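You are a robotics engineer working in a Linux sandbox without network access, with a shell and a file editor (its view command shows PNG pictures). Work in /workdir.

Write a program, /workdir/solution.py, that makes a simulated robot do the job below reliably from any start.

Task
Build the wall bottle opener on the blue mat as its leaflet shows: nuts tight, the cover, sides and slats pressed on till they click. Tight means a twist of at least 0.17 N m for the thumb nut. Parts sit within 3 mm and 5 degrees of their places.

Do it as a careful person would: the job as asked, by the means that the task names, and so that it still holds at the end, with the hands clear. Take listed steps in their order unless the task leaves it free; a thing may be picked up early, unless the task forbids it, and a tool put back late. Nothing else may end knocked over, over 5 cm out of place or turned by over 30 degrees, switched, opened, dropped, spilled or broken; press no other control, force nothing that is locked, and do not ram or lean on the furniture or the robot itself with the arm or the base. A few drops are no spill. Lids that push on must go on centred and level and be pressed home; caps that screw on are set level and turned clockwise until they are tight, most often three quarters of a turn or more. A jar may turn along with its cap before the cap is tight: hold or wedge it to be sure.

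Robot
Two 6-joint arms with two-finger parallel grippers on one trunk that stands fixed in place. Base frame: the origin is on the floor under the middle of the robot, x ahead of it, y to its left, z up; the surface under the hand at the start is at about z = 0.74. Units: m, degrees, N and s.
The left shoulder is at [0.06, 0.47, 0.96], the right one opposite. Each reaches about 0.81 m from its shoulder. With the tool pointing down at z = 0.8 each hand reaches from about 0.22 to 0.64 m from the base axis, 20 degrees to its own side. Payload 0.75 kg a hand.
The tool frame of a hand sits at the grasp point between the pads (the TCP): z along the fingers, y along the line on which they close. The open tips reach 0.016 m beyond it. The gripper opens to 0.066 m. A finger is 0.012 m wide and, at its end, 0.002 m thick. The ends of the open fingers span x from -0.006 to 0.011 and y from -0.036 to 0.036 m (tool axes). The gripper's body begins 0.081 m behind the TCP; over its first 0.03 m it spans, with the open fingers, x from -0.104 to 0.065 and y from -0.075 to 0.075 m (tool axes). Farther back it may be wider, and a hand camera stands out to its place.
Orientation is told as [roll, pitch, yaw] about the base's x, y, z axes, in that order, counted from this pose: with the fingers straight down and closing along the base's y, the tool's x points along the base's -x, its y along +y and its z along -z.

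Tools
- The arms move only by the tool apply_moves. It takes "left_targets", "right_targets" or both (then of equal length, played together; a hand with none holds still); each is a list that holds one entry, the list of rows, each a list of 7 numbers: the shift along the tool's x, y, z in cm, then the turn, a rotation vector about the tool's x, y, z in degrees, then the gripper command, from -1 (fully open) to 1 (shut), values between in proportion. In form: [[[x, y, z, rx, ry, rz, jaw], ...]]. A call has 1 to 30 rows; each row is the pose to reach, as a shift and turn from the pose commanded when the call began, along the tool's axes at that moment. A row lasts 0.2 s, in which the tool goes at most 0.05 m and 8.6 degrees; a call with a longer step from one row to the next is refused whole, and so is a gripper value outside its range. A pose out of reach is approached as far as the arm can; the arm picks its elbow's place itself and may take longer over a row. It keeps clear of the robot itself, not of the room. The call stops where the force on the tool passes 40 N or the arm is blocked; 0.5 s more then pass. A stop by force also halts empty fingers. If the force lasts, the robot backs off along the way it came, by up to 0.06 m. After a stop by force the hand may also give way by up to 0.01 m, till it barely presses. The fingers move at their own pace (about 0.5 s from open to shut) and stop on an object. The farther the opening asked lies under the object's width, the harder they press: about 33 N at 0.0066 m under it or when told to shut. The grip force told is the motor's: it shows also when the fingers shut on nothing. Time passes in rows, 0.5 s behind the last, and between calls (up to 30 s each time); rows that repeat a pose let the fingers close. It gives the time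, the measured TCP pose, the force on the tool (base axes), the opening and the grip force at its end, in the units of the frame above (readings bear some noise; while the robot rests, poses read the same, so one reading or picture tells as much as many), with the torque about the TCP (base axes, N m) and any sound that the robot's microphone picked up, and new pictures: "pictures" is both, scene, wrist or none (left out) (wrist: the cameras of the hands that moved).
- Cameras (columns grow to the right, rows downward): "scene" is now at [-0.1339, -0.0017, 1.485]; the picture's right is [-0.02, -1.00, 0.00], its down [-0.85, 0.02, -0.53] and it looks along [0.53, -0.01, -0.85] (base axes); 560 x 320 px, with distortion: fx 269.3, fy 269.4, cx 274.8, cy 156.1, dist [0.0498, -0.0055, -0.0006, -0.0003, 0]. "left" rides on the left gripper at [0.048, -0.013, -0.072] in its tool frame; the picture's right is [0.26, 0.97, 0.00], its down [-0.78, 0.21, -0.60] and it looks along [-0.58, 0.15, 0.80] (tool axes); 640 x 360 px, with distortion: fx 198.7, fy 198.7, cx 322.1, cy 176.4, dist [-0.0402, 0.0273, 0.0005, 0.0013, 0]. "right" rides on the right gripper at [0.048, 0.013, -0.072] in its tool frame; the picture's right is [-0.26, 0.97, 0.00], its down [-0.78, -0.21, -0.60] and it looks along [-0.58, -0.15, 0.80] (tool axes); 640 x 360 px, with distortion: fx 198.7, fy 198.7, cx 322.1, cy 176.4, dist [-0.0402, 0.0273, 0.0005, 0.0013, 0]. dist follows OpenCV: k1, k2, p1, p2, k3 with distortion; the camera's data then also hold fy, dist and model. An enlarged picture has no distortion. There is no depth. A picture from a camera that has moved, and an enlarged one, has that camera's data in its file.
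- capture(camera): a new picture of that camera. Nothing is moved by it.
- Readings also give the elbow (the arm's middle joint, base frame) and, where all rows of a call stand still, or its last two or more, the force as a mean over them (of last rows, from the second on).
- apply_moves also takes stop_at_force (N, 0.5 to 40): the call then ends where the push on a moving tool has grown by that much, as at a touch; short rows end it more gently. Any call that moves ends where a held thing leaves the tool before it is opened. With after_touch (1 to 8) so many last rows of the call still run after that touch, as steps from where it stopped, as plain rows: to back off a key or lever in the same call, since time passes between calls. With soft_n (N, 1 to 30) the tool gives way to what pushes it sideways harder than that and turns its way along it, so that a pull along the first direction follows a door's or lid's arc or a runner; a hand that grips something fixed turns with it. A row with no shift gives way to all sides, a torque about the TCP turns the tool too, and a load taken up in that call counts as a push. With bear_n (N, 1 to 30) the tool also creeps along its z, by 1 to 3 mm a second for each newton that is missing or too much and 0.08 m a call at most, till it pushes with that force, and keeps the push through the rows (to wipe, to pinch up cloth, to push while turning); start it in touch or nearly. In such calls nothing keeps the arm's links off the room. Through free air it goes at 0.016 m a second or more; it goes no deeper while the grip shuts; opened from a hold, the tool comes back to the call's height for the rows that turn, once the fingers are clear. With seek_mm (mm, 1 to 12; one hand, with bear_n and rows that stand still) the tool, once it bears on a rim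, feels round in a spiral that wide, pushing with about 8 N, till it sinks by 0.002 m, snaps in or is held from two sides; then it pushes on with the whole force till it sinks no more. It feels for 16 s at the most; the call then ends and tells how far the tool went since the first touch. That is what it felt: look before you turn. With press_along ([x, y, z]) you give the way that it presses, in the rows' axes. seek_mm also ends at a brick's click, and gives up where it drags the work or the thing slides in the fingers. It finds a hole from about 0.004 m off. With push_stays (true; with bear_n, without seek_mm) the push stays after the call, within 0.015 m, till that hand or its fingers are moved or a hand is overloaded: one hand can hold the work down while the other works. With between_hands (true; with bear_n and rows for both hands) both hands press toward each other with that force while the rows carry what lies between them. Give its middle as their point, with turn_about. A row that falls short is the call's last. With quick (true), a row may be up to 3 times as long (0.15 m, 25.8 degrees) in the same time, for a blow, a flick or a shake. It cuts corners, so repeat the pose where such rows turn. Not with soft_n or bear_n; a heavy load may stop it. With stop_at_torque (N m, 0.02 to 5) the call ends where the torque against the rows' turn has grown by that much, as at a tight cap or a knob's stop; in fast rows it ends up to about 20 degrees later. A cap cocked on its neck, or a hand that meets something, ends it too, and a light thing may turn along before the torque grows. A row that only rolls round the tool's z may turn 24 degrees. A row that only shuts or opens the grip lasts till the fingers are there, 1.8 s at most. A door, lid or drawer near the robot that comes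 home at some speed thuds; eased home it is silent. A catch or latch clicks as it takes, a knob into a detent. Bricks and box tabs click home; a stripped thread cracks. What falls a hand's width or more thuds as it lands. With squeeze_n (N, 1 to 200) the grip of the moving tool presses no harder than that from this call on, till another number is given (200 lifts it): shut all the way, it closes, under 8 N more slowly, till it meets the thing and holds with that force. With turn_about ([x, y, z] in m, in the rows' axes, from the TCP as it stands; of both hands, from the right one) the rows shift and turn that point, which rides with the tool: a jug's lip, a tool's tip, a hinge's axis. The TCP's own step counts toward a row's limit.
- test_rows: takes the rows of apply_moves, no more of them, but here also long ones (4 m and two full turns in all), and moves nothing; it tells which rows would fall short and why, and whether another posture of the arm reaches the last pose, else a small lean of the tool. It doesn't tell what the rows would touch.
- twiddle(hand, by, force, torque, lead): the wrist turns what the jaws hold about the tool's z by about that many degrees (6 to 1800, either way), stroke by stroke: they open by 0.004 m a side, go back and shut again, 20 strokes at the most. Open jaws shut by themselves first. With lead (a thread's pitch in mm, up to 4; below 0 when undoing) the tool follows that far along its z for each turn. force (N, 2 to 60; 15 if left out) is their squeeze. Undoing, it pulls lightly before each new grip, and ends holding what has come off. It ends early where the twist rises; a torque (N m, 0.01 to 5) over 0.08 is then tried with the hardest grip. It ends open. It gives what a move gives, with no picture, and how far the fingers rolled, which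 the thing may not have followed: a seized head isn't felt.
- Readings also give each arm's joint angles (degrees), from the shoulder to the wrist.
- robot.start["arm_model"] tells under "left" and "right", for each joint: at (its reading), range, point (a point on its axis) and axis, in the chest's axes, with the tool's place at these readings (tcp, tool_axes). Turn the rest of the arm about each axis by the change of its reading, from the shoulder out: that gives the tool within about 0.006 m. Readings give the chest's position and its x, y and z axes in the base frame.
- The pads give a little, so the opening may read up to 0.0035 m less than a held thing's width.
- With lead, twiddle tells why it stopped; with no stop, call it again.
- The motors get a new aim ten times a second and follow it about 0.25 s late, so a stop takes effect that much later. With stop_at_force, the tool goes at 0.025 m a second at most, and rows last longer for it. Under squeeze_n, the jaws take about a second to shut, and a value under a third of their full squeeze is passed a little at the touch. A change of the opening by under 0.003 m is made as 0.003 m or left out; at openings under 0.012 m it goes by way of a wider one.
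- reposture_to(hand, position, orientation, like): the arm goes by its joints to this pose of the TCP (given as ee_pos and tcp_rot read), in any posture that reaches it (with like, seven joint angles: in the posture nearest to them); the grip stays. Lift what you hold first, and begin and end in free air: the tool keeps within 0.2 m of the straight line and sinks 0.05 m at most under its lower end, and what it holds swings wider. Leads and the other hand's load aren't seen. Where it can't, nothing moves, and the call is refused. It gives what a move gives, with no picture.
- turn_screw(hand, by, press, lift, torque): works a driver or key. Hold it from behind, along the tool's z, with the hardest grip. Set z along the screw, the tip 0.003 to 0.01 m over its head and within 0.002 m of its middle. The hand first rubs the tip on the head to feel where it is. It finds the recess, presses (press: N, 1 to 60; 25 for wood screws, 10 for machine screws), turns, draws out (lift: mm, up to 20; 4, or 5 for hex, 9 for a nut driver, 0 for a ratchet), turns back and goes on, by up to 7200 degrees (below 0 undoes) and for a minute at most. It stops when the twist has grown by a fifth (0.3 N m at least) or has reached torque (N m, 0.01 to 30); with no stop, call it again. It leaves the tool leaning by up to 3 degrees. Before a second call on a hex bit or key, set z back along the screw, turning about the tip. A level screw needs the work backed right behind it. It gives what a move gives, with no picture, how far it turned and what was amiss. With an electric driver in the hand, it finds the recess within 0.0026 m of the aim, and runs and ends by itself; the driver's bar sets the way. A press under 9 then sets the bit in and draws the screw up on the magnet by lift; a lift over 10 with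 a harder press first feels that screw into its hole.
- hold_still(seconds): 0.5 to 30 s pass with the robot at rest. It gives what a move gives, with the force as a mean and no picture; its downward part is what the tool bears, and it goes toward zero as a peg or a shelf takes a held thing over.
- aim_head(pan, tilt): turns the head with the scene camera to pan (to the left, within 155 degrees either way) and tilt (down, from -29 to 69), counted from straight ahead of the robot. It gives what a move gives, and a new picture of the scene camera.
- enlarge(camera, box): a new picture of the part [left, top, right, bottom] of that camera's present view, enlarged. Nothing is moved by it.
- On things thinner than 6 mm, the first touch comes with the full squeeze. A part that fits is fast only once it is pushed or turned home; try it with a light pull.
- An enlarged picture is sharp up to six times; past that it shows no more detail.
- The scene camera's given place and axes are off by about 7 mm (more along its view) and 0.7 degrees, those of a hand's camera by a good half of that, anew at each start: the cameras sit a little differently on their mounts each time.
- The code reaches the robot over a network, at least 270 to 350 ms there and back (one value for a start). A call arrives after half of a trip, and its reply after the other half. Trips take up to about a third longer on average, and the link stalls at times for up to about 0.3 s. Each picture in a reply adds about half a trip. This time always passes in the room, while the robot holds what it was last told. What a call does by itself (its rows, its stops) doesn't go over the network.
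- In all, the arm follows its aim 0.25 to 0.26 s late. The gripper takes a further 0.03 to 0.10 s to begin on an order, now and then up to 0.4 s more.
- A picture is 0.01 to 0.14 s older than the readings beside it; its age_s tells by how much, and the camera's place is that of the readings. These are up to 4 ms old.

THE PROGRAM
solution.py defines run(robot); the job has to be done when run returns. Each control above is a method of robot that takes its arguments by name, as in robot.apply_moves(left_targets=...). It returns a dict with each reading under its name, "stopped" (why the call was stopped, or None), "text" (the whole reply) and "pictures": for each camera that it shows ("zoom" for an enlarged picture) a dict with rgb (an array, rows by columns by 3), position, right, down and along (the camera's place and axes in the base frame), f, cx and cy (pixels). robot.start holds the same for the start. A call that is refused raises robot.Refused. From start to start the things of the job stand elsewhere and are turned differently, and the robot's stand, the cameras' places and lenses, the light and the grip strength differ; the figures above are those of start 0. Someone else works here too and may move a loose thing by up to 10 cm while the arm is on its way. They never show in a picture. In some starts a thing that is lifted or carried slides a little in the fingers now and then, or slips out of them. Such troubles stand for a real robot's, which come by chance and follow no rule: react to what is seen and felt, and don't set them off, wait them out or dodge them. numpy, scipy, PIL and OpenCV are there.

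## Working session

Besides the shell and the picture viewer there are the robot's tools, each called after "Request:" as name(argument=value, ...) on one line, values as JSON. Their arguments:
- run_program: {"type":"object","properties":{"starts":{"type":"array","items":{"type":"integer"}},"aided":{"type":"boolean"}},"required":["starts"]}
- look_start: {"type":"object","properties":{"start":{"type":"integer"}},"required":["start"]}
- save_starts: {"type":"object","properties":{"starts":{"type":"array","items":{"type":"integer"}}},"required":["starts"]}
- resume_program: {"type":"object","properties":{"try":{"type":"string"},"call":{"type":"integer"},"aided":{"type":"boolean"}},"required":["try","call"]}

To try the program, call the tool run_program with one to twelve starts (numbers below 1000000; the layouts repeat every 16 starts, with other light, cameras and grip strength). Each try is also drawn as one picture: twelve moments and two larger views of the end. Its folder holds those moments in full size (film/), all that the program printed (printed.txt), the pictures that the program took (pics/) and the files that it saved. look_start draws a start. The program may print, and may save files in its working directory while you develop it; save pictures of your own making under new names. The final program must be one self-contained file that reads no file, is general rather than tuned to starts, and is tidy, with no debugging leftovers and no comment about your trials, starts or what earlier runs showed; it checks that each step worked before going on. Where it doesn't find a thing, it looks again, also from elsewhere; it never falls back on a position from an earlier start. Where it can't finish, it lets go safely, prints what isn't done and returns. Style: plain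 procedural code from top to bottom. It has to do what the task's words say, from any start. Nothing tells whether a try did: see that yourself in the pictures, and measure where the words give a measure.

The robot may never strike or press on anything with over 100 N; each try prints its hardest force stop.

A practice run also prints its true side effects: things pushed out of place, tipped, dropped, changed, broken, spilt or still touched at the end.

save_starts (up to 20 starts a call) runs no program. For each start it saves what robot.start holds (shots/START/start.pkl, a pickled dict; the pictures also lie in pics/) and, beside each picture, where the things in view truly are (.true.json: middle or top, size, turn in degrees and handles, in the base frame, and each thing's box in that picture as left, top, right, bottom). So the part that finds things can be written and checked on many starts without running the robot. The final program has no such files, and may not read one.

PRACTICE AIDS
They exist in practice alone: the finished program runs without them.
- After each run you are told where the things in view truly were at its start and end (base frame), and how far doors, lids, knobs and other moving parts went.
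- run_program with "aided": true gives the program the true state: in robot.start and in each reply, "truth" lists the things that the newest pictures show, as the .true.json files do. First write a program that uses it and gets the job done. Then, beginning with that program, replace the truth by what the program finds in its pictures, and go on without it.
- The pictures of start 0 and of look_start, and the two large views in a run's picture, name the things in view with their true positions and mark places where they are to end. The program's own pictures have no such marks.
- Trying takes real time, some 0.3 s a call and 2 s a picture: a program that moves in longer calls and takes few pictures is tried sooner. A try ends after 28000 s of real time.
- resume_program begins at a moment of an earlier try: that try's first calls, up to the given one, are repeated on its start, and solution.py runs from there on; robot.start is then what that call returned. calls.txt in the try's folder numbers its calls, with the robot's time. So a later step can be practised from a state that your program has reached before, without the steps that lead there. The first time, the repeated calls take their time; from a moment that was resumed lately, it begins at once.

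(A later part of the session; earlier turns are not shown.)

```bash
cd /workdir; cat src/f_look.py src/h_run.py
```

```text
# ---------------------------------------------------------------- looking

GOOD_MATCH = 0.5


def enlarged(robot, camera, box):
    return picture_of(robot.enlarge(camera=camera, box=[int(round(side)) for side in box])['pictures']['zoom'])


def overview(job, area):
    """A sharp picture of the scene camera that shows these points."""
    robot = job['robot']
    wide = picture_of(robot.capture(camera='scene')['pictures']['scene'])
    limit = np.array(wide['image'].shape[1::-1])
    pixels = np.clip(project(wide, area)[0], 0, limit)
    tile = limit // 4
    low, high = np.minimum(pixels.min(0), limit - tile), np.maximum(pixels.max(0) - tile, 0)
    counts = np.ceil(np.maximum(high - low, 0) / (tile - 4)).astype(int) + 1
    starts = itertools.product(*[np.linspace(a, b, count).round() for a, b, count in zip(low, high, counts)])
    picture = joined([enlarged(robot, 'scene', (*start, *(start + tile))) for start in starts])
    picture['pose'] = job['scene fix'] @ picture['pose']
    return picture


def hand_pictures(arm, points=None):
    """A picture of the hand's camera, and an enlarged one round the points, at their likely true poses."""
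    robot, hand = arm['robot'], arm['hand']
    pictures = [picture_of(robot.capture(camera=hand)['pictures'][hand])]
    age_errors(arm)

    def correct(picture):
        arm['joints'] = joints_at(hand, picture['pose'] @ invert(arm['mount']))
        picture['pose'] = true_tool(arm, arm['joints'], arm['error']) @ arm['mount']
    correct(pictures[0])
    if points is not None:
        limit = np.array(pictures[0]['image'].shape[1::-1])
        pixels = project(pictures[0], points)[0]
        span = limit * np.clip(((np.ptp(pixels, axis=0) + 24) / limit).max(), 0.25, 0.55)
        start = np.clip((pixels.min(0) + pixels.max(0) - span) / 2, 0, limit - span)
        pictures.append(enlarged(robot, hand, (*start, *(start + span))))
        correct(pictures[1])
    return pictures


def fingers_of(arm):
    return {'kind': 'fingers', 'shape': finger_shape(arm['gap'] + 0.002 * (arm['held'] is not None)), 'pose': grip_pose(arm)}


def measure_fingers(arm):
    """Finds where the fingers truly are before the hand's camera."""
    twists = spread(0.005, 0.005, 0.004, 0.004)
    for opening in (0.034, 0.014):
        set_opening(arm, opening)
        pictures = hand_pictures(arm, carry(grip_pose(arm), np.array([(-0.01, -0.03, 0.02), (0.015, 0.03, -0.025)])))
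        for picture in pictures:
            picture['pose'] = arm['mount']
        fingers = dict(fingers_of(arm), pose=arm['fingers'])
        group = mover([fingers], twists, arm['mount'][:3, 3])
        rough_fit(pictures[0], [fingers], [], group)
        fine_fit(pictures[:1], [fingers], [], [group])
        fine_fit(pictures, [fingers], [], [group])
        arm['fingers'], twists = fingers['pose'], twists @ np.linalg.cholesky(group['doubt']) * 2
    set_opening(arm, FULL_OPENING)


def grip_doubt(arm, scale):
    """How a part can sit askew between the fingers: mostly along their faces."""
    axes = grip_pose(arm)[:3, :3]
    sizes = np.array([scale, 0.3 * MM, scale, 0.7 * DEG, scale / MM * 1.5 * DEG, 0.7 * DEG])
    return np.kron(np.eye(2), axes) * sizes


def sits_well(body):
    return body['seen'] < 25 or body['match'] > GOOD_MATCH


def fit_grip(picture, arm, fingers, screens):
    """Finds the held part anew, however far it has turned between the fingers."""
    tip, trials = carry(fingers['pose'], TIP), []
    for angle in np.arange(-24, 25, 8) * DEG:
        trial = dict(arm['held'], pose=twisted(arm['held']['pose'], np.r_[0, 0, 0, fingers['pose'][:3, 1] * angle], tip))
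        group = mover([trial], grip_doubt(arm, 0.004), tip)
        rough_fit(picture, [trial], screens, group)
        fine_fit([picture], [trial], screens, [group])
        trials.append((trial['match'] - 0.2 * abs(angle), trial['pose']))
    arm['held']['pose'] = max(trials, key=lambda trial: trial[0])[1]


def fit_view(job, arm, pictures, fingers, still, target, leeway, first):
    """Fits the camera, the board, the loose things and the held part to the pictures of a hand's camera.

    A rough search comes first: for the camera by all that stands still, for the board apart from that, or for neither.
    """
    wide, held, screens = pictures[0], arm['held'], [fingers, job['surroundings']]
    carried, built = [] if held is None else [held], assembly(job)
    loose = [body for body in still if body.get('state') == 'loose']
    camera = tool_mover(arm, [*pictures, fingers, *carried], 0.2 * (leeway - 1))
    stir = 0.003 * leeway if job['board']['stirred'] else 0.0008 * leeway ** 1.5
    groups = [camera, mover(built, spread(stir, 0.0002, 0.05 * DEG, 6 * stir))]
    if first == 'together':
        rough_fit(wide, still, screens + carried, camera)
    if first == 'apart':
        rough_fit(wide, [job['bench'], *loose], screens + carried + built, camera)
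        rough_fit(wide, built, screens + carried + loose, groups[1])
    for body in loose:
        if body is target:
            groups.append(mover([body], leeway * spread(0.003, 0.0005, body['askew'], 1.5 * DEG), middle_of(body)))
            rough_fit(wide, [body], screens + [other for other in still if other is not body], groups[-1])
        else:
            groups.append(mover([body], spread(0.0015, 0.0004, 0, 0.7 * DEG)))
    if target is not None and target.get('state') == 'set':
        groups.append(mover([target], spread(0.0004, target['lift'] / 2 + 0.001, DEG, 0.3 * DEG), middle_of(target)))
        if target['lift']:
            rough_fit(wide, [target], screens + [other for other in still if other is not target], groups[-1])
    for body in carried:
        if leeway > 1 and first == 'together':
            fit_grip(wide, arm, fingers, screens)
        groups.append(mover([body], grip_doubt(arm, 0.002), carry(fingers['pose'], TIP)))
        rough_fit(wide, [body], screens, groups[-1])
    fine_fit(pictures[:1], still + carried, screens, groups)
    return fine_fit(pictures, still + carried, screens, groups, FINER)[0], camera


def look(job, arm, target=None, close=True):
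    """Takes pictures with the hand's camera and brings all that is known up to them.

    What doesn't fit stays as it was. Returns the wide picture if the board, the held part and the
    target all fit; else None.
    """
    held = arm['held']
    if held is not None:
        held['pose'] = grip_pose(arm) @ held['grip']
    wanted = [body for body in (held, target) if body is not None]
    points = carry(wanted[0]['pose'], wanted[0]['shape']['corners']) if wanted and close else None
    if close and held is not None:
        points = np.vstack([points, points - UP * 0.02])
    pictures = hand_pictures(arm, points)
    wide, fingers = pictures[0], fingers_of(arm)
    if held is not None:
        held['pose'] = fingers['pose'] @ held['grip']
    still = [body for body in things(job, job['surroundings'])
             if body['shape']['radius'] > 0.1 or in_frame(wide, *project(wide, middle_of(body)), -40)]
    members = [*pictures, fingers, *things(job), *wanted]
    for body in members:
        body.update(seen=0, match=0)
    before, fits = [dict(body) for body in members], []
    for leeway, first in ((1, 'together'), (1, 'neither'), (1, 'apart'), (3, 'together'), (3, 'apart')):
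        match, camera = fit_view(job, arm, pictures, fingers, still, target, leeway, first)
        sound = match > GOOD_MATCH and (sits_well(job['board']) or match > 0.65 and job['board']['match'] > 0.3)
        good = sound and all(body['seen'] >= 25 and sits_well(body) for body in wanted)
        fits.append((good, sound, match - 0.01 * leeway, camera, [dict(body) for body in members]))
        for body, old in zip(members, before):
            body['pose'] = old['pose']
        if good and sits_well(job['board']) and match > (0.72 if size((camera['twists'] @ camera['moved'])[3:]) < 1.5 * DEG else 0.82):
            break
    good, sound, match, camera, fitted = max(fits, key=lambda fit: fit[:3])
    for body, new in zip(members, fitted):
        body.update(seen=new['seen'], match=new['match'])
    job['debug'] = (pictures, [body for body in things(job, job['surroundings'])], fitted, members, match, camera, len(fits), good)
    if not sound:
        return None
    learn_errors(arm, camera)
    for body, new in zip(members, fitted):
        if 'image' in body or body.get('state') != 'loose' and body is not held or sits_well(body):
            body['pose'] = new['pose']
    job['board']['stirred'] &= job['board']['seen'] < 25
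    if held is not None and sits_well(held):
        held['grip'] = invert(fingers['pose']) @ held['pose']
    return wide if good else None


# ---------------------------------------------------------------- the job

# The leaflet's steps: the part, and its place on the board (mm and degrees).
STEPS = [(kind, flat(u * MM, v * MM, z * MM, yaw * DEG)) for kind, u, v, z, yaw in (
    ('plinth', -90, 0, 20, 0), ('opener', -90, 0, 30, 0), ('nut', -135, 0, 35, 0), ('nut', -45, 0, 35, 0),
    ('slug', 16, 0, 20, 0), ('cover', 16, 0, 20, 0), ('bottom', 147.15, 0, 12, 90),
    ('side', 108, 43, 10.6, 0), ('side', 108, -43, 10.6, 0), ('slat', 137, 0, 62.6, 0), ('slat', 79, 0, 62.6, 0))]


def do_step(job, kind, place):
    """Brings a part of this kind to its place, making up for what goes wrong. Returns whether that step is done."""
    job['failures'] = 0
    for _ in range(16):
        plan = plan_step(job, kind, place)
        job['log']('PLAN', kind, plan and (plan['move'], plan['arm']['hand'], round(float(plan['cost']), 1), round(-np.arcsin(plan['grasp'][2, 0]) / DEG), np.round(carry(plan['grasp'], TIP) * 1e3)))
        arm, part, worked = None, None, False
        if plan is None:
            job['sought in vain'].clear()
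        elif plan['move'] == 'slide':
            worked = slide_board(job, plan)
        else:
            arm, part = plan['arm'], plan['part']
            part['place'] = invert(job['board']['pose']) @ plan['goal']
            if pick_up(job, plan):
                worked = put_down(job, arm, plan['goal']) if plan['move'] == 'rest' else fit_part(job, arm)
            if worked and plan['move'] == 'fit':
                return kind != 'nut' or any(screw_tight(job, part) for _ in range(2))
        if not worked:
            job['log']('FAILED', kind)
            job['failures'] += 1 if plan else 3
            known = arm is not None and arm['held'] is not None and free_hand(job, arm)
            if job['failures'] > 7:
                break
            survey(job, None if known else part)
    return False


def centre_board(job):
    """Slides the board back to the mat's middle as far as it has left that."""
    for _ in range(4):
        plan = plan_centring(job)
        if plan is None:
            return
        if not slide_board(job, plan):
            survey(job)


def steps_for(job):
    """The leaflet's steps, with the side that is farther from the robot before the other."""
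    steps = list(STEPS)
    steps[7:9] = sorted(steps[7:9], key=lambda step: -(job['board']['pose'] @ step[1])[0, 3])
    return steps


def make_job(robot):
    return {'robot': robot, 'arms': [make_arm(robot, hand) for hand in HANDS], 'scene fix': np.eye(4), 'parts': [],
            'sought in vain': [], 'failures': 0}


def run(robot):
    job = make_job(robot)
    left = list(STEPS)
    try:
        if not get_ready(job):
            print('Nothing is done: the board and the mat were not found.')
            return
        left = steps_for(job)
        while left and do_step(job, *left[0]):
            left.pop(0)
            if len(left) in (3, 0):
                centre_board(job)
    except robot.Refused as refusal:
        print('The robot refused a call:', refusal)
    try:
        for arm in job['arms']:
            if arm['held'] is not None:
                free_hand(job, arm)
            go_home(job, arm)
    except robot.Refused as refusal:
        print('The hands could not be taken clear:', refusal)
    print('Not done: ' + ', '.join(kind for kind, _ in left) if left else 'The bottle opener is built.')
```

```bash
cd /workdir; cat src/g_skills.py
```

```text
# ---------------------------------------------------------------- getting about and keeping track

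HOMES = {'left': pose(DOWN, (0.25, 0.42, 1.05)), 'right': pose(DOWN, (0.25, -0.42, 1.05))}
KINDS = ('side', 'side', 'bottom', 'plinth', 'opener', 'slat', 'slat', 'cover', 'nut', 'nut', 'slug')
# Views for a hand's camera: the fingertips' place from the mat's middle, turn and lean. These are the
# left hand's; the right hand's are their mirror images.
FIRST_VIEWS = [((-0.14, 0.1, 0.17), 0, 0), ((-0.12, 0.08, 0.1), -50, 25), ((-0.1, 0.05, 0.09), -100, 30)]
MORE_VIEWS = [((-0.2, 0.05, 0.13), -90, 25), ((-0.03, 0.12, 0.12), 0, 30), ((-0.04, 0.16, 0.14), 40, 30), ((-0.2, 0.16, 0.15), 20, 0)]


def travel_to(job, arm, joints):
    path = plan_way(job, arm, joints)
    if path is None and joint_margin(joints_for(arm, raised(grip_pose(arm), 0.03))) > 0:
        move(arm, raised(grip_pose(arm), 0.03))
        path = plan_way(job, arm, joints)
    return path is not None and not follow(arm, path)['stopped']


def go_home(job, arm):
    home = joints_at(arm['hand'], HOMES[arm['hand']])
    return np.abs(arm['joints'] - home).max() < 4 * DEG or travel_to(job, arm, home)


def travel(job, arm, goal):
    """Takes the fingers to a pose in free air, after the other arm has made room."""
    return all(go_home(job, other) for other in job['arms'] if other is not arm) and travel_to(job, arm, joints_for(arm, goal))


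def go_to_view(job, arm, view):
    """Takes the hand to a view, or as near to it as the arm reaches with ease."""
    (x, y, z), turn, lean = view
    side = 1 if arm['hand'] == 'left' else -1
    for back, aside in ((0, 0), (0.02, 0.04), (0.04, 0.08), (0.06, 0.12), (0.08, 0.16)):
        goal = hand_pose(carry(job['bench']['pose'], np.array([x - back, (y + aside) * side, z])), turn * side * DEG, lean * DEG)
        if reach_costs(arm, goal) + room_costs(arm, goal[None], FULL_OPENING, things(job))[0] < 3:
            return travel(job, arm, goal)
    return False


def missing(job):
    kinds = list(KINDS)
    for part in job['parts']:
        kinds.remove(part['kind'])
    return kinds


def find_missing(job, picture, screens=(), fallen=False):
    """Looks for each part whose place isn't known; for one that may have fallen, also on its side."""
    for kind in missing(job):
        angles = (0, *TIPPED.get(kind, ())) if fallen else (0,)
        found = [search(job, picture, kind, [*things(job), *screens], angle) for angle in angles]
        part = max(filter(None, found), key=lambda body: body['merit'] + 0.08 * (body['pose'][2, 2] > 0.9), default=None)
        if part is not None:
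            job['parts'].append(dict(part, state='loose', askew=(3 if fallen else 0.1) * DEG))


def look_round(job, views, fallen=False):
    """Looks for the missing parts with the hands' cameras."""
    for arm, view in itertools.product(job['arms'], views):
        if missing(job) and go_to_view(job, arm, view):
            picture = look(job, arm)
            if picture is not None:
                find_missing(job, picture, [fingers_of(arm)], fallen)


def stands_there(job, picture, part):
    trial = dict(part)
    fine_fit([picture], [trial], things(job, part), [mover([trial], spread(0.002, 0.0005, 0, DEG))])
    return trial['seen'] <= 12 or merit_of(job, picture, trial, things(job, part)) > 0.3


def survey(job, lost=None):
    """Checks from above that all is where it was, and finds anew what isn't, first of all the lost part."""
    job['parts'] = [part for part in job['parts'] if part is not lost]
    for arm in job['arms']:
        go_home(job, arm)
    picture = overview(job, carry(job['bench']['pose'], grid(*AREA, 0.04).reshape(-1, 3)))
    board, built = job['board'], assembly(job)
    fits, before = [], [body['pose'] for body in built]
    for leeway in (0.004, 0.015, 0.05):
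        group = mover(built, spread(leeway, 0, 0, 4 * leeway))
        rough_fit(picture, built, things(job, *built), group)
        fits.append((fine_fit([picture], built, things(job, *built), [group])[0] - leeway, [body['pose'] for body in built]))
        for body, frame in zip(built, before):
            body['pose'] = frame
    match, poses = max(fits, key=lambda fit: fit[0])
    for body, frame in zip(built, poses if match > 0.4 else before):
        body['pose'] = frame
    board['stirred'] = True
    job['parts'] = [part for part in job['parts'] if part['state'] != 'loose' or stands_there(job, picture, part)]
    find_missing(job, picture, fallen=True)
    look_round(job, FIRST_VIEWS + MORE_VIEWS, fallen=True)


def get_ready(job):
    """Finds the board and the parts, and lets each arm learn its errors. Returns whether the board was found."""
    for arm in job['arms']:
        reposture(arm, joints_at(arm['hand'], HOMES[arm['hand']]))
    for pan, tilt in ((3, 50), (-6, 56), (10, 44)):
        job['robot'].aim_head(pan=pan, tilt=tilt)
        picture = overview(job, np.array([(x, y, TABLE) for x in (0.23, 0.74) for y in (-0.34, 0.44)]))
        given = picture['pose']
        if find_bench(job, picture):
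            break
    else:
        return False
    job['scene fix'] = picture['pose'] @ invert(given)
    job['board'].update(stirred=False, start=job['board']['pose'])
    find_missing(job, picture)
    for arm, view in itertools.product(job['arms'], FIRST_VIEWS):
        if go_to_view(job, arm, view):
            if np.array_equal(arm['fingers'], np.eye(4)):
                measure_fingers(arm)
            picture = look(job, arm)
            if picture is not None:
                find_missing(job, picture, [fingers_of(arm)])
    look_round(job, MORE_VIEWS)
    return True


# ---------------------------------------------------------------- picking up and putting down

def squared(grip, kind):
    """The part's pose in the tool's frame once the fingers have squared it and drawn it to their middle."""
    axes = grip[:3, :3]
    faces = np.cross(axes[:, 2], np.cross((0, 1, 0), axes[:, 2])) if kind in ROUND else axes[:, np.abs(axes[1]).argmax()]
    turn = rotation(np.cross(faces * np.sign(faces[1]), (0, 1, 0)) * (abs(faces[1]) > np.cos(15 * DEG)))
    grip = pose(turn, TIP - turn @ TIP) @ grip
    return pose(place=(0, -carry(grip, UP * 0.0145)[1], 0)) @ grip


def holds(arm, width):
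    return width - 0.0045 < arm['gap'] < width + 0.002


def let_go(arm):
    """Opens the fingers and lifts them clear."""
    set_opening(arm, min(FULL_OPENING, arm['gap'] + 0.01))
    arm['held'] = None
    move(arm, backed(grip_pose(arm), HOVER))


def take_hold(job, plan):
    """Looks at a thing from close by, and shuts the fingers on it. Returns whether they hold it."""
    arm, body = plan['arm'], plan['part']
    arm['opening'] = plan['opening']
    if not travel(job, arm, backed(body['pose'] @ plan['grasp'], HOVER)):
        return False
    if look(job, arm, body, body is not job['board']) is None:
        job['sought in vain'].append((body['kind'], middle_of(body)))
        return False
    goal = body['pose'] @ plan['grasp']
    for _ in range(3):
        move(arm, backed(goal, 0.012))
        move(arm, goal, 0.003)
        off = difference(goal, grip_pose(arm))
        if size(off[:2]) < 0.0025 and abs(off[2]) < 0.002:
            break
    if size(off[:3]) < 0.005:
        for opening in [*np.arange(plan['opening'], plan['width'] + 0.004, -0.012)[1:], 0]:
            set_opening(arm, opening)
        if holds(arm, plan['width']):
            return True
        set_opening(arm, plan['opening'])
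    move(arm, backed(goal, HOVER))
    return False


def pick_up(job, plan):
    arm, part = plan['arm'], plan['part']
    if not take_hold(job, plan):
        return False
    part.update(state='held', grip=squared(invert(grip_pose(arm)) @ part['pose'], part['kind']), width=plan['width'])
    part['came from'] = part['pose']
    arm.update(held=part, clicked=False)
    move(arm, backed(grip_pose(arm), HOVER))
    return holds(arm, plan['width'])


def carry_to(job, arm, goal):
    """Carries the held part to this pose. Returns whether it is still held, and seen well there."""
    part = arm['held']
    return (travel(job, arm, goal @ invert(part['grip'])) and holds(arm, part['width'])
            and any(look(job, arm) is not None for _ in range(2)))


def put_down(job, arm, rest):
    """Sets the held part down at a free place. Returns whether it is seen there afterwards."""
    part = arm['held']
    if not carry_to(job, arm, raised(rest, HOVER)):
        return False
    move(arm, raised(rest, 0.01) @ invert(part['grip']))
    move(arm, rest @ invert(part['grip']), 0.002)
    if (grip_pose(arm) @ part['grip'])[2, 3] > rest[2, 3] + 0.0015:
        bear(arm, rest @ invert(part['grip']), 2)
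    part.update(state='loose', pose=rest, askew=0.5 * DEG)
    let_go(arm)
    return look(job, arm, part) is not None


def free_hand(job, arm):
    """Empties a hand: at a free place if it can, else just over what is under it. Returns whether the part's place is known."""
    part = arm['held']
    if holds(arm, part['width']):
        rest = best_rest(arm, part, [part['came from'], *rests(job, part)], things(job))
        if rest is not None and put_down(job, arm, rest):
            return True
    if arm['held'] is not None and holds(arm, part['width']):
        points = np.vstack([carry(part['grip'], part['shape']['corners']), *gripper_points(arm['hand'], arm['gap'])])
        way = flat(0, 0, 0) - np.arange(0, 0.2, 0.002)[:, None, None] * np.outer((0, 0, 1, 0), (0, 0, 0, 1))
        room = distance(placed(way @ grip_pose(arm), points), things(job)).min(1)
        move(arm, way[np.argmax(room < 0.003)] @ grip_pose(arm))
    if arm['held'] is not None:
        part['state'] = 'loose'
        let_go(arm)
    return False


def slide_board(job, plan):
    """Drags the board by a handle, with a pull that grows while it lags. Returns whether it is then seen near its goal."""
    arm, board = plan['arm'], job['board']
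    if not take_hold(job, plan):
        return False
    grasp = invert(board['pose']) @ grip_pose(arm)
    way = np.array(between(board['pose'], plan['goal'], 0.001, 0.2 * DEG)) @ grasp
    tips, pull, reached = placed(way, TIP[None])[:, 0, :2], np.zeros(2), 0
    for _ in range(14 + len(way) // 4):
        ahead = min(reached + 7, len(way) - 1)
        stopped = bear(arm, way[ahead], 3, 3, pull)['stopped']
        tip = carry(grip_pose(arm), TIP)[:2]
        pull, reached = pull + 280 * (tips[ahead] - tip), np.linalg.norm(tips - tip, axis=1).argmin()
        job['log']('pull', pull, reached, len(way), (tips[ahead] - tip) * 1e3)
        if stopped or size(tips[-1] - tip) < 0.0015 or size(pull) > 24 or not holds(arm, plan['width']):
            break
    ease(arm)
    frame = grip_pose(arm) @ invert(grasp)
    frame = flat(*frame[:2, 3], board['pose'][2, 3], yaw_of(frame))
    for body in assembly(job)[::-1]:
        body['pose'] = frame @ invert(board['pose']) @ body['pose']
    board['stirred'] = True
    let_go(arm)
    return look(job, arm, board, False) is not None and size(difference(board['pose'], plan['goal'])[:2]) < 0.012


def ease(arm):
    """Takes the load off an arm that is in touch."""
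    return follow(arm, np.linspace(arm['target'], arm['joints'], 4)[1:], free=False)


# ---------------------------------------------------------------- fitting the parts

# The height over its place at which a part meets its studs, ring, groove or pegs.
ENTRY = {'plinth': 0.029, 'opener': 0.019, 'nut': 0.014, 'slug': 0.008, 'cover': 0.008, 'bottom': 0.008, 'side': 0.0093, 'slat': 0.009}
CLICKING = ('cover', 'side', 'slat')
HALF_TONGUE = {'bottom': 0.036, 'side': 0.03}
# Where a fingertip can press on a part (mm).
TOPS = {'plinth': ((-25, 0, 10), (25, 0, 10)), 'opener': ((-34, 0, 5), (34, 0, 5)), 'slug': ((0, 0, 20),),
        'cover': ((0, 0, 26),), 'bottom': ((0, 0, 49),), 'side': ((0, 0, 52),), 'slat': ((0, 0, 10), (0, -30, 10), (0, 30, 10))}
TOUCH = 4
# The height over its place at which a nut meets the thread, and the twist at which a stroke ends.
THREAD, TIGHTENING = 0.006, 0.22


def held_at(job, part, offset):
    """The fingers' pose at which the held part has this pose in the frame of its place."""
    return job['board']['pose'] @ part['place'] @ offset @ invert(part['grip'])


def held_offset(job, arm):
    return invert(job['board']['pose'] @ arm['held']['place']) @ grip_pose(arm) @ arm['held']['grip']


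def outward(part):
    """Which way along its y a panel's place faces away from the board's middle."""
    return np.sign(part['place'][:2, 1] @ part['place'][:2, 3])


def stud_view(job, arm, over):
    """A pose for the held part near this one, at which the hand's camera sees much of the studs past it."""
    part, board = arm['held'], job['board']
    shifts = grid((-0.045, -0.045), (0.046, 0.046), 0.015).reshape(-1, 3)
    poses = board['pose'] @ pose(place=shifts) @ over
    grips = poses @ invert(part['grip'])
    costs = reach_costs(arm, grips) + room_costs(arm, grips, part['width'], things(job)) + CHANCE.uniform(0, 1, len(grips))
    fingers = fingers_of(arm)
    for number, (frame, grip) in enumerate(zip(poses, grips)):
        screens = [dict(part, pose=frame), dict(fingers, pose=grip), *assembly(job)[1:]]
        points = carry(invert(board['pose']), edge_samples(dict(arm['camera'], pose=grip @ arm['mount']), [board], screens)['point'])
        costs[number] += size(shifts[number]) / 0.03 - min(((points[:, 2] > 0.021) & (points[:, 0] < 0)).sum(), 28) / 4
    return poses[costs.argmin()]


def approach(job, arm):
    """Brings the held part over its place, after a look from where it doesn't hide that place."""
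    part, board = arm['held'], job['board']
    over = flat(0, 0.004 * outward(part), 0.05) if part['kind'] == 'side' else flat(0, 0, max(0.03, ENTRY[part['kind']] + 0.014))
    over = part['place'] @ over
    if not carry_to(job, arm, stud_view(job, arm, over) if part['kind'] in ('plinth', 'opener') else board['pose'] @ over):
        return False
    move(arm, board['pose'] @ over @ invert(part['grip']))
    return True


def feel_for(job, arm, spots, point=np.zeros(3), tilt=np.eye(3)):
    """Leads a point of the held part over these spots of its mouth, in light touch, till it sinks in."""
    part = arm['held']
    entry, trim = ENTRY[part['kind']], np.zeros(2)

    def with_point_at(spot, height):
        return held_at(job, part, pose(tilt, np.r_[spot, height] + point - tilt @ point))
    move(arm, with_point_at(spots[0], entry + 0.007))
    if look(job, arm) is None:
        return False
    move(arm, with_point_at(spots[0], entry), 0.002)
    job['board']['stirred'] = True
    for spot in spots:
        for _ in range(3):
            bear(arm, with_point_at(spot + trim, entry), TOUCH, 3)
            place = carry(held_offset(job, arm), point) - point
            if place[2] < entry - 0.0025:
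                return True
            miss = spot - place[:2]
            if size(miss) < 0.0008:
                break
            trim = np.clip(trim + np.clip(0.7 * miss, -0.0012, 0.0012), -0.004, 0.004)
    return False


def catch_thread(job, arm):
    """Turns the held nut back and then clockwise under a light push, as far as the arm has room, so that its thread takes."""
    turns = np.arange(-10, 11) * 6 * DEG
    grips = held_at(job, arm['held'], flat(0, 0, THREAD + 0.001, turns))
    barred = turns[reach_costs(arm, grips) + room_costs(arm, grips, STROKE_OPENING, things(job)) > 7]
    last, first = max(barred[barred < 0], default=-np.inf), min(barred[barred > 0], default=np.inf)
    arc = grips[(turns > last) & (turns < min(first, max(last, turns[0]) + 64 * DEG))]
    for grip in [*arc[-1:], *arc[::-2], arc[0]]:
        bear(arm, grip, TOUCH, 4)


def lower_onto(job, arm):
    """Puts the held part over its studs, ring or pegs and lowers it. Returns whether it went in."""
    part = arm['held']
    turns = np.arange(12) * 1.15
    spots = np.vstack([(0, 0), np.linspace(0.0012, 0.003, 12)[:, None] * np.column_stack([np.cos(turns), np.sin(turns)])])
    if not feel_for(job, arm, spots):
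        return False
    drop, height = DROP.get(part['kind'], 0), held_offset(job, arm)[2, 3]
    if part['kind'] == 'nut':
        bear(arm, held_at(job, part, flat(0, 0, THREAD + 0.001)), TOUCH)
    else:
        for level in np.append(np.arange(height, drop + 0.005, -0.006), min(height, drop + 0.003)):
            bear(arm, held_at(job, part, flat(0, 0, level)), 2.5)
    sunk = ENTRY['nut'] - 0.003 if part['kind'] == 'nut' else min(drop + 0.005, ENTRY[part['kind']] - 0.0015)
    return (look(job, arm) is not None or sits_well(part)) and held_offset(job, arm)[2, 3] < sunk


def hook_into(job, arm):
    """Puts one end of the held panel into its groove, draws it up to the groove's end and levels it.

    Returns whether both ends went in.
    """
    part = arm['held']
    end = 1 if carry(invert(part['grip']), TIP)[0] > 0 else -1
    corners = np.outer((end, -end), (HALF_TONGUE[part['kind']], 0, 0))
    spots = np.array([(-3 * end, y * outward(part)) for y in (2, 0.8, 0, -0.8, -1.5, 0, 1.5, 2.5, 0, -2.5)]) * MM
    if not feel_for(job, arm, spots, corners[0], about(1, 4.5 * DEG * end)):
        return False
    for _ in range(3):
        if look(job, arm) is None:
            return False
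        low, high = carry(held_offset(job, arm), corners) - corners
        if max(low[2], high[2]) < ENTRY[part['kind']] - 0.0015:
            return True
        if low[2] > ENTRY[part['kind']] - 0.0015:
            return False
        job['board']['stirred'] = True
        slope = np.arcsin((high[2] - low[2]) / size(corners[0] * 2))
        for share in (1, 1, 0.6, 0.2, -0.3):
            tilt = about(1, share * slope * end)
            spot = np.array([0.0025 * end, 0, ENTRY[part['kind']] - 0.003])
            bear(arm, held_at(job, part, pose(tilt, spot + corners[0] - tilt @ corners[0])), TOUCH - 1, 3)
    return False


def push_down(arm, goal, forces=(8, 13, 18, 23, 28, 32)):
    """Pushes down ever harder till something clicks, and eases off."""
    for force in forces:
        if arm['clicked'] or bear(arm, goal, force, 5)['stopped']:
            break
    ease(arm)


def press_on(job, part, top):
    """Presses a part home with the shut fingertips. Returns the arm that did; or None."""
    point = np.array(top) * MM + UP * 0.009
    plan = plan_touch(job, carry(part['pose'], point))
    if plan is None:
        return None
    arm, goal = plan
    touch = invert(part['pose']) @ goal
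    if not travel(job, arm, raised(goal, HOVER)):
        return None
    look(job, arm)
    arm.update(opening=0, clicked=False)
    move(arm, raised(part['pose'] @ touch, 0.01))
    move(arm, part['pose'] @ touch, 0.002)
    push_down(arm, raised(part['pose'] @ touch, -0.005), *[] if part['kind'] in CLICKING else [(3, 7)])
    move(arm, raised(part['pose'] @ touch, HOVER))
    set_opening(arm, STROKE_OPENING)
    return arm


def screw_stroke(job, arm, nut, turns, lean):
    """Turns the nut by one stroke and goes back open. Returns whether it was held, and whether the twist ended the stroke."""
    grips = hand_pose(nut_centre(job, nut), turns, lean)
    move(arm, grips[0])
    set_opening(arm, 0)
    held, path = holds(arm, GRASPS['nut'][2] * MM), joints_for(arm, grips)
    arm['target'] = arm['joints']
    stopped = held and 'torque' in str(follow(arm, path[1:], free=False, stop_at_torque=TIGHTENING)['stopped'])
    set_opening(arm, STROKE_OPENING)
    back = path[np.abs(path - arm['joints']).sum(1).argmin()::-2]
    follow(arm, np.vstack([back[1:], path[0]]), quick=True)
    return held, stopped


def screw_tight(job, nut):
    """Turns a nut down its stud, till the twist has ended two strokes or the fingers have long been sliding
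    round it. Returns whether it got so far and the nut is seen down."""
    stroke = plan_stroke(job, nut)
    if stroke is None:
        return False
    arm, turns, lean = stroke
    arm['opening'] = STROKE_OPENING
    if not travel(job, arm, raised(hand_pose(nut_centre(job, nut), turns[0], lean), HOVER)):
        return False
    height, stops, misses, turned_down = height_over_place(job, arm, nut, THREAD), 0, 0, 0
    for count in range(1, int(4500 * DEG / np.ptp(turns))):
        held, stopped = screw_stroke(job, arm, nut, turns, lean)
        if stopped or not held or count % 3 == 0:
            height = height_over_place(job, arm, nut, THREAD)
        down = height is not None and height < 0.0015
        stops, misses = stops + (stopped and down), misses + (not held or stopped and not down)
        turned_down += np.ptp(turns) * (held and down)
        tight = stops == 2 or turned_down > 1000 * DEG
        job['log']('stroke', count, held, stopped, height)
        if tight or misses == 4:
            break
    move(arm, raised(grip_pose(arm), HOVER))
    return tight and in_place(job, arm, nut)


def height_over_place(job, arm, part, lift=0.0):
    """Looks how far the highest end of a part that was let go stands over its place; None if it isn't seen there."""
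    place = job['board']['pose'] @ part['place']
    part.update(state='set', lift=lift, pose=raised(place, lift / 2))
    job['board']['stirred'] = True
    seen = look(job, arm, part) is not None
    place, corners = job['board']['pose'] @ part['place'], part['shape']['corners']
    off, part['pose'] = carry(part['pose'], corners) - carry(place, corners), place
    job['log']('over place', off.max(0) * 1e3, off.min(0) * 1e3)
    return off[:, 2].max() if seen else None


def in_place(job, arm, part, lift=0.0):
    """Looks, if need be from farther up too, whether a part sits at its place or up to the lift over it."""
    height = height_over_place(job, arm, part, lift + 0.002)
    if height is None and joint_margin(joints_for(arm, raised(grip_pose(arm), 0.025))) > 0:
        move(arm, raised(grip_pose(arm), 0.025))
        height = height_over_place(job, arm, part, lift + 0.002)
    return height is not None and height < 0.0023 + lift


def fit_part(job, arm):
    """Fits the held part. Returns whether it has clicked home or is seen at its place afterwards."""
    part = arm['held']
    kind = part['kind']
    for _ in range(3):
        if not approach(job, arm):
            return False
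        if hook_into(job, arm) if kind in SLOTTED else lower_onto(job, arm):
            break
        ease(arm)
        move(arm, raised(grip_pose(arm), 0.02))
    else:
        return False
    if kind == 'nut':
        catch_thread(job, arm)
    push_down(arm, raised(grip_pose(arm), -0.003), *[] if kind in CLICKING else [()])
    let_go(arm)
    if kind == 'nut':
        return in_place(job, arm, part, THREAD + 0.002)
    for top in TOPS[kind] * 2:
        seen = in_place(job, arm, part)
        if arm['clicked'] if kind in CLICKING else seen:
            return True
        arm = press_on(job, part, top) or arm
    return in_place(job, arm, part)
```

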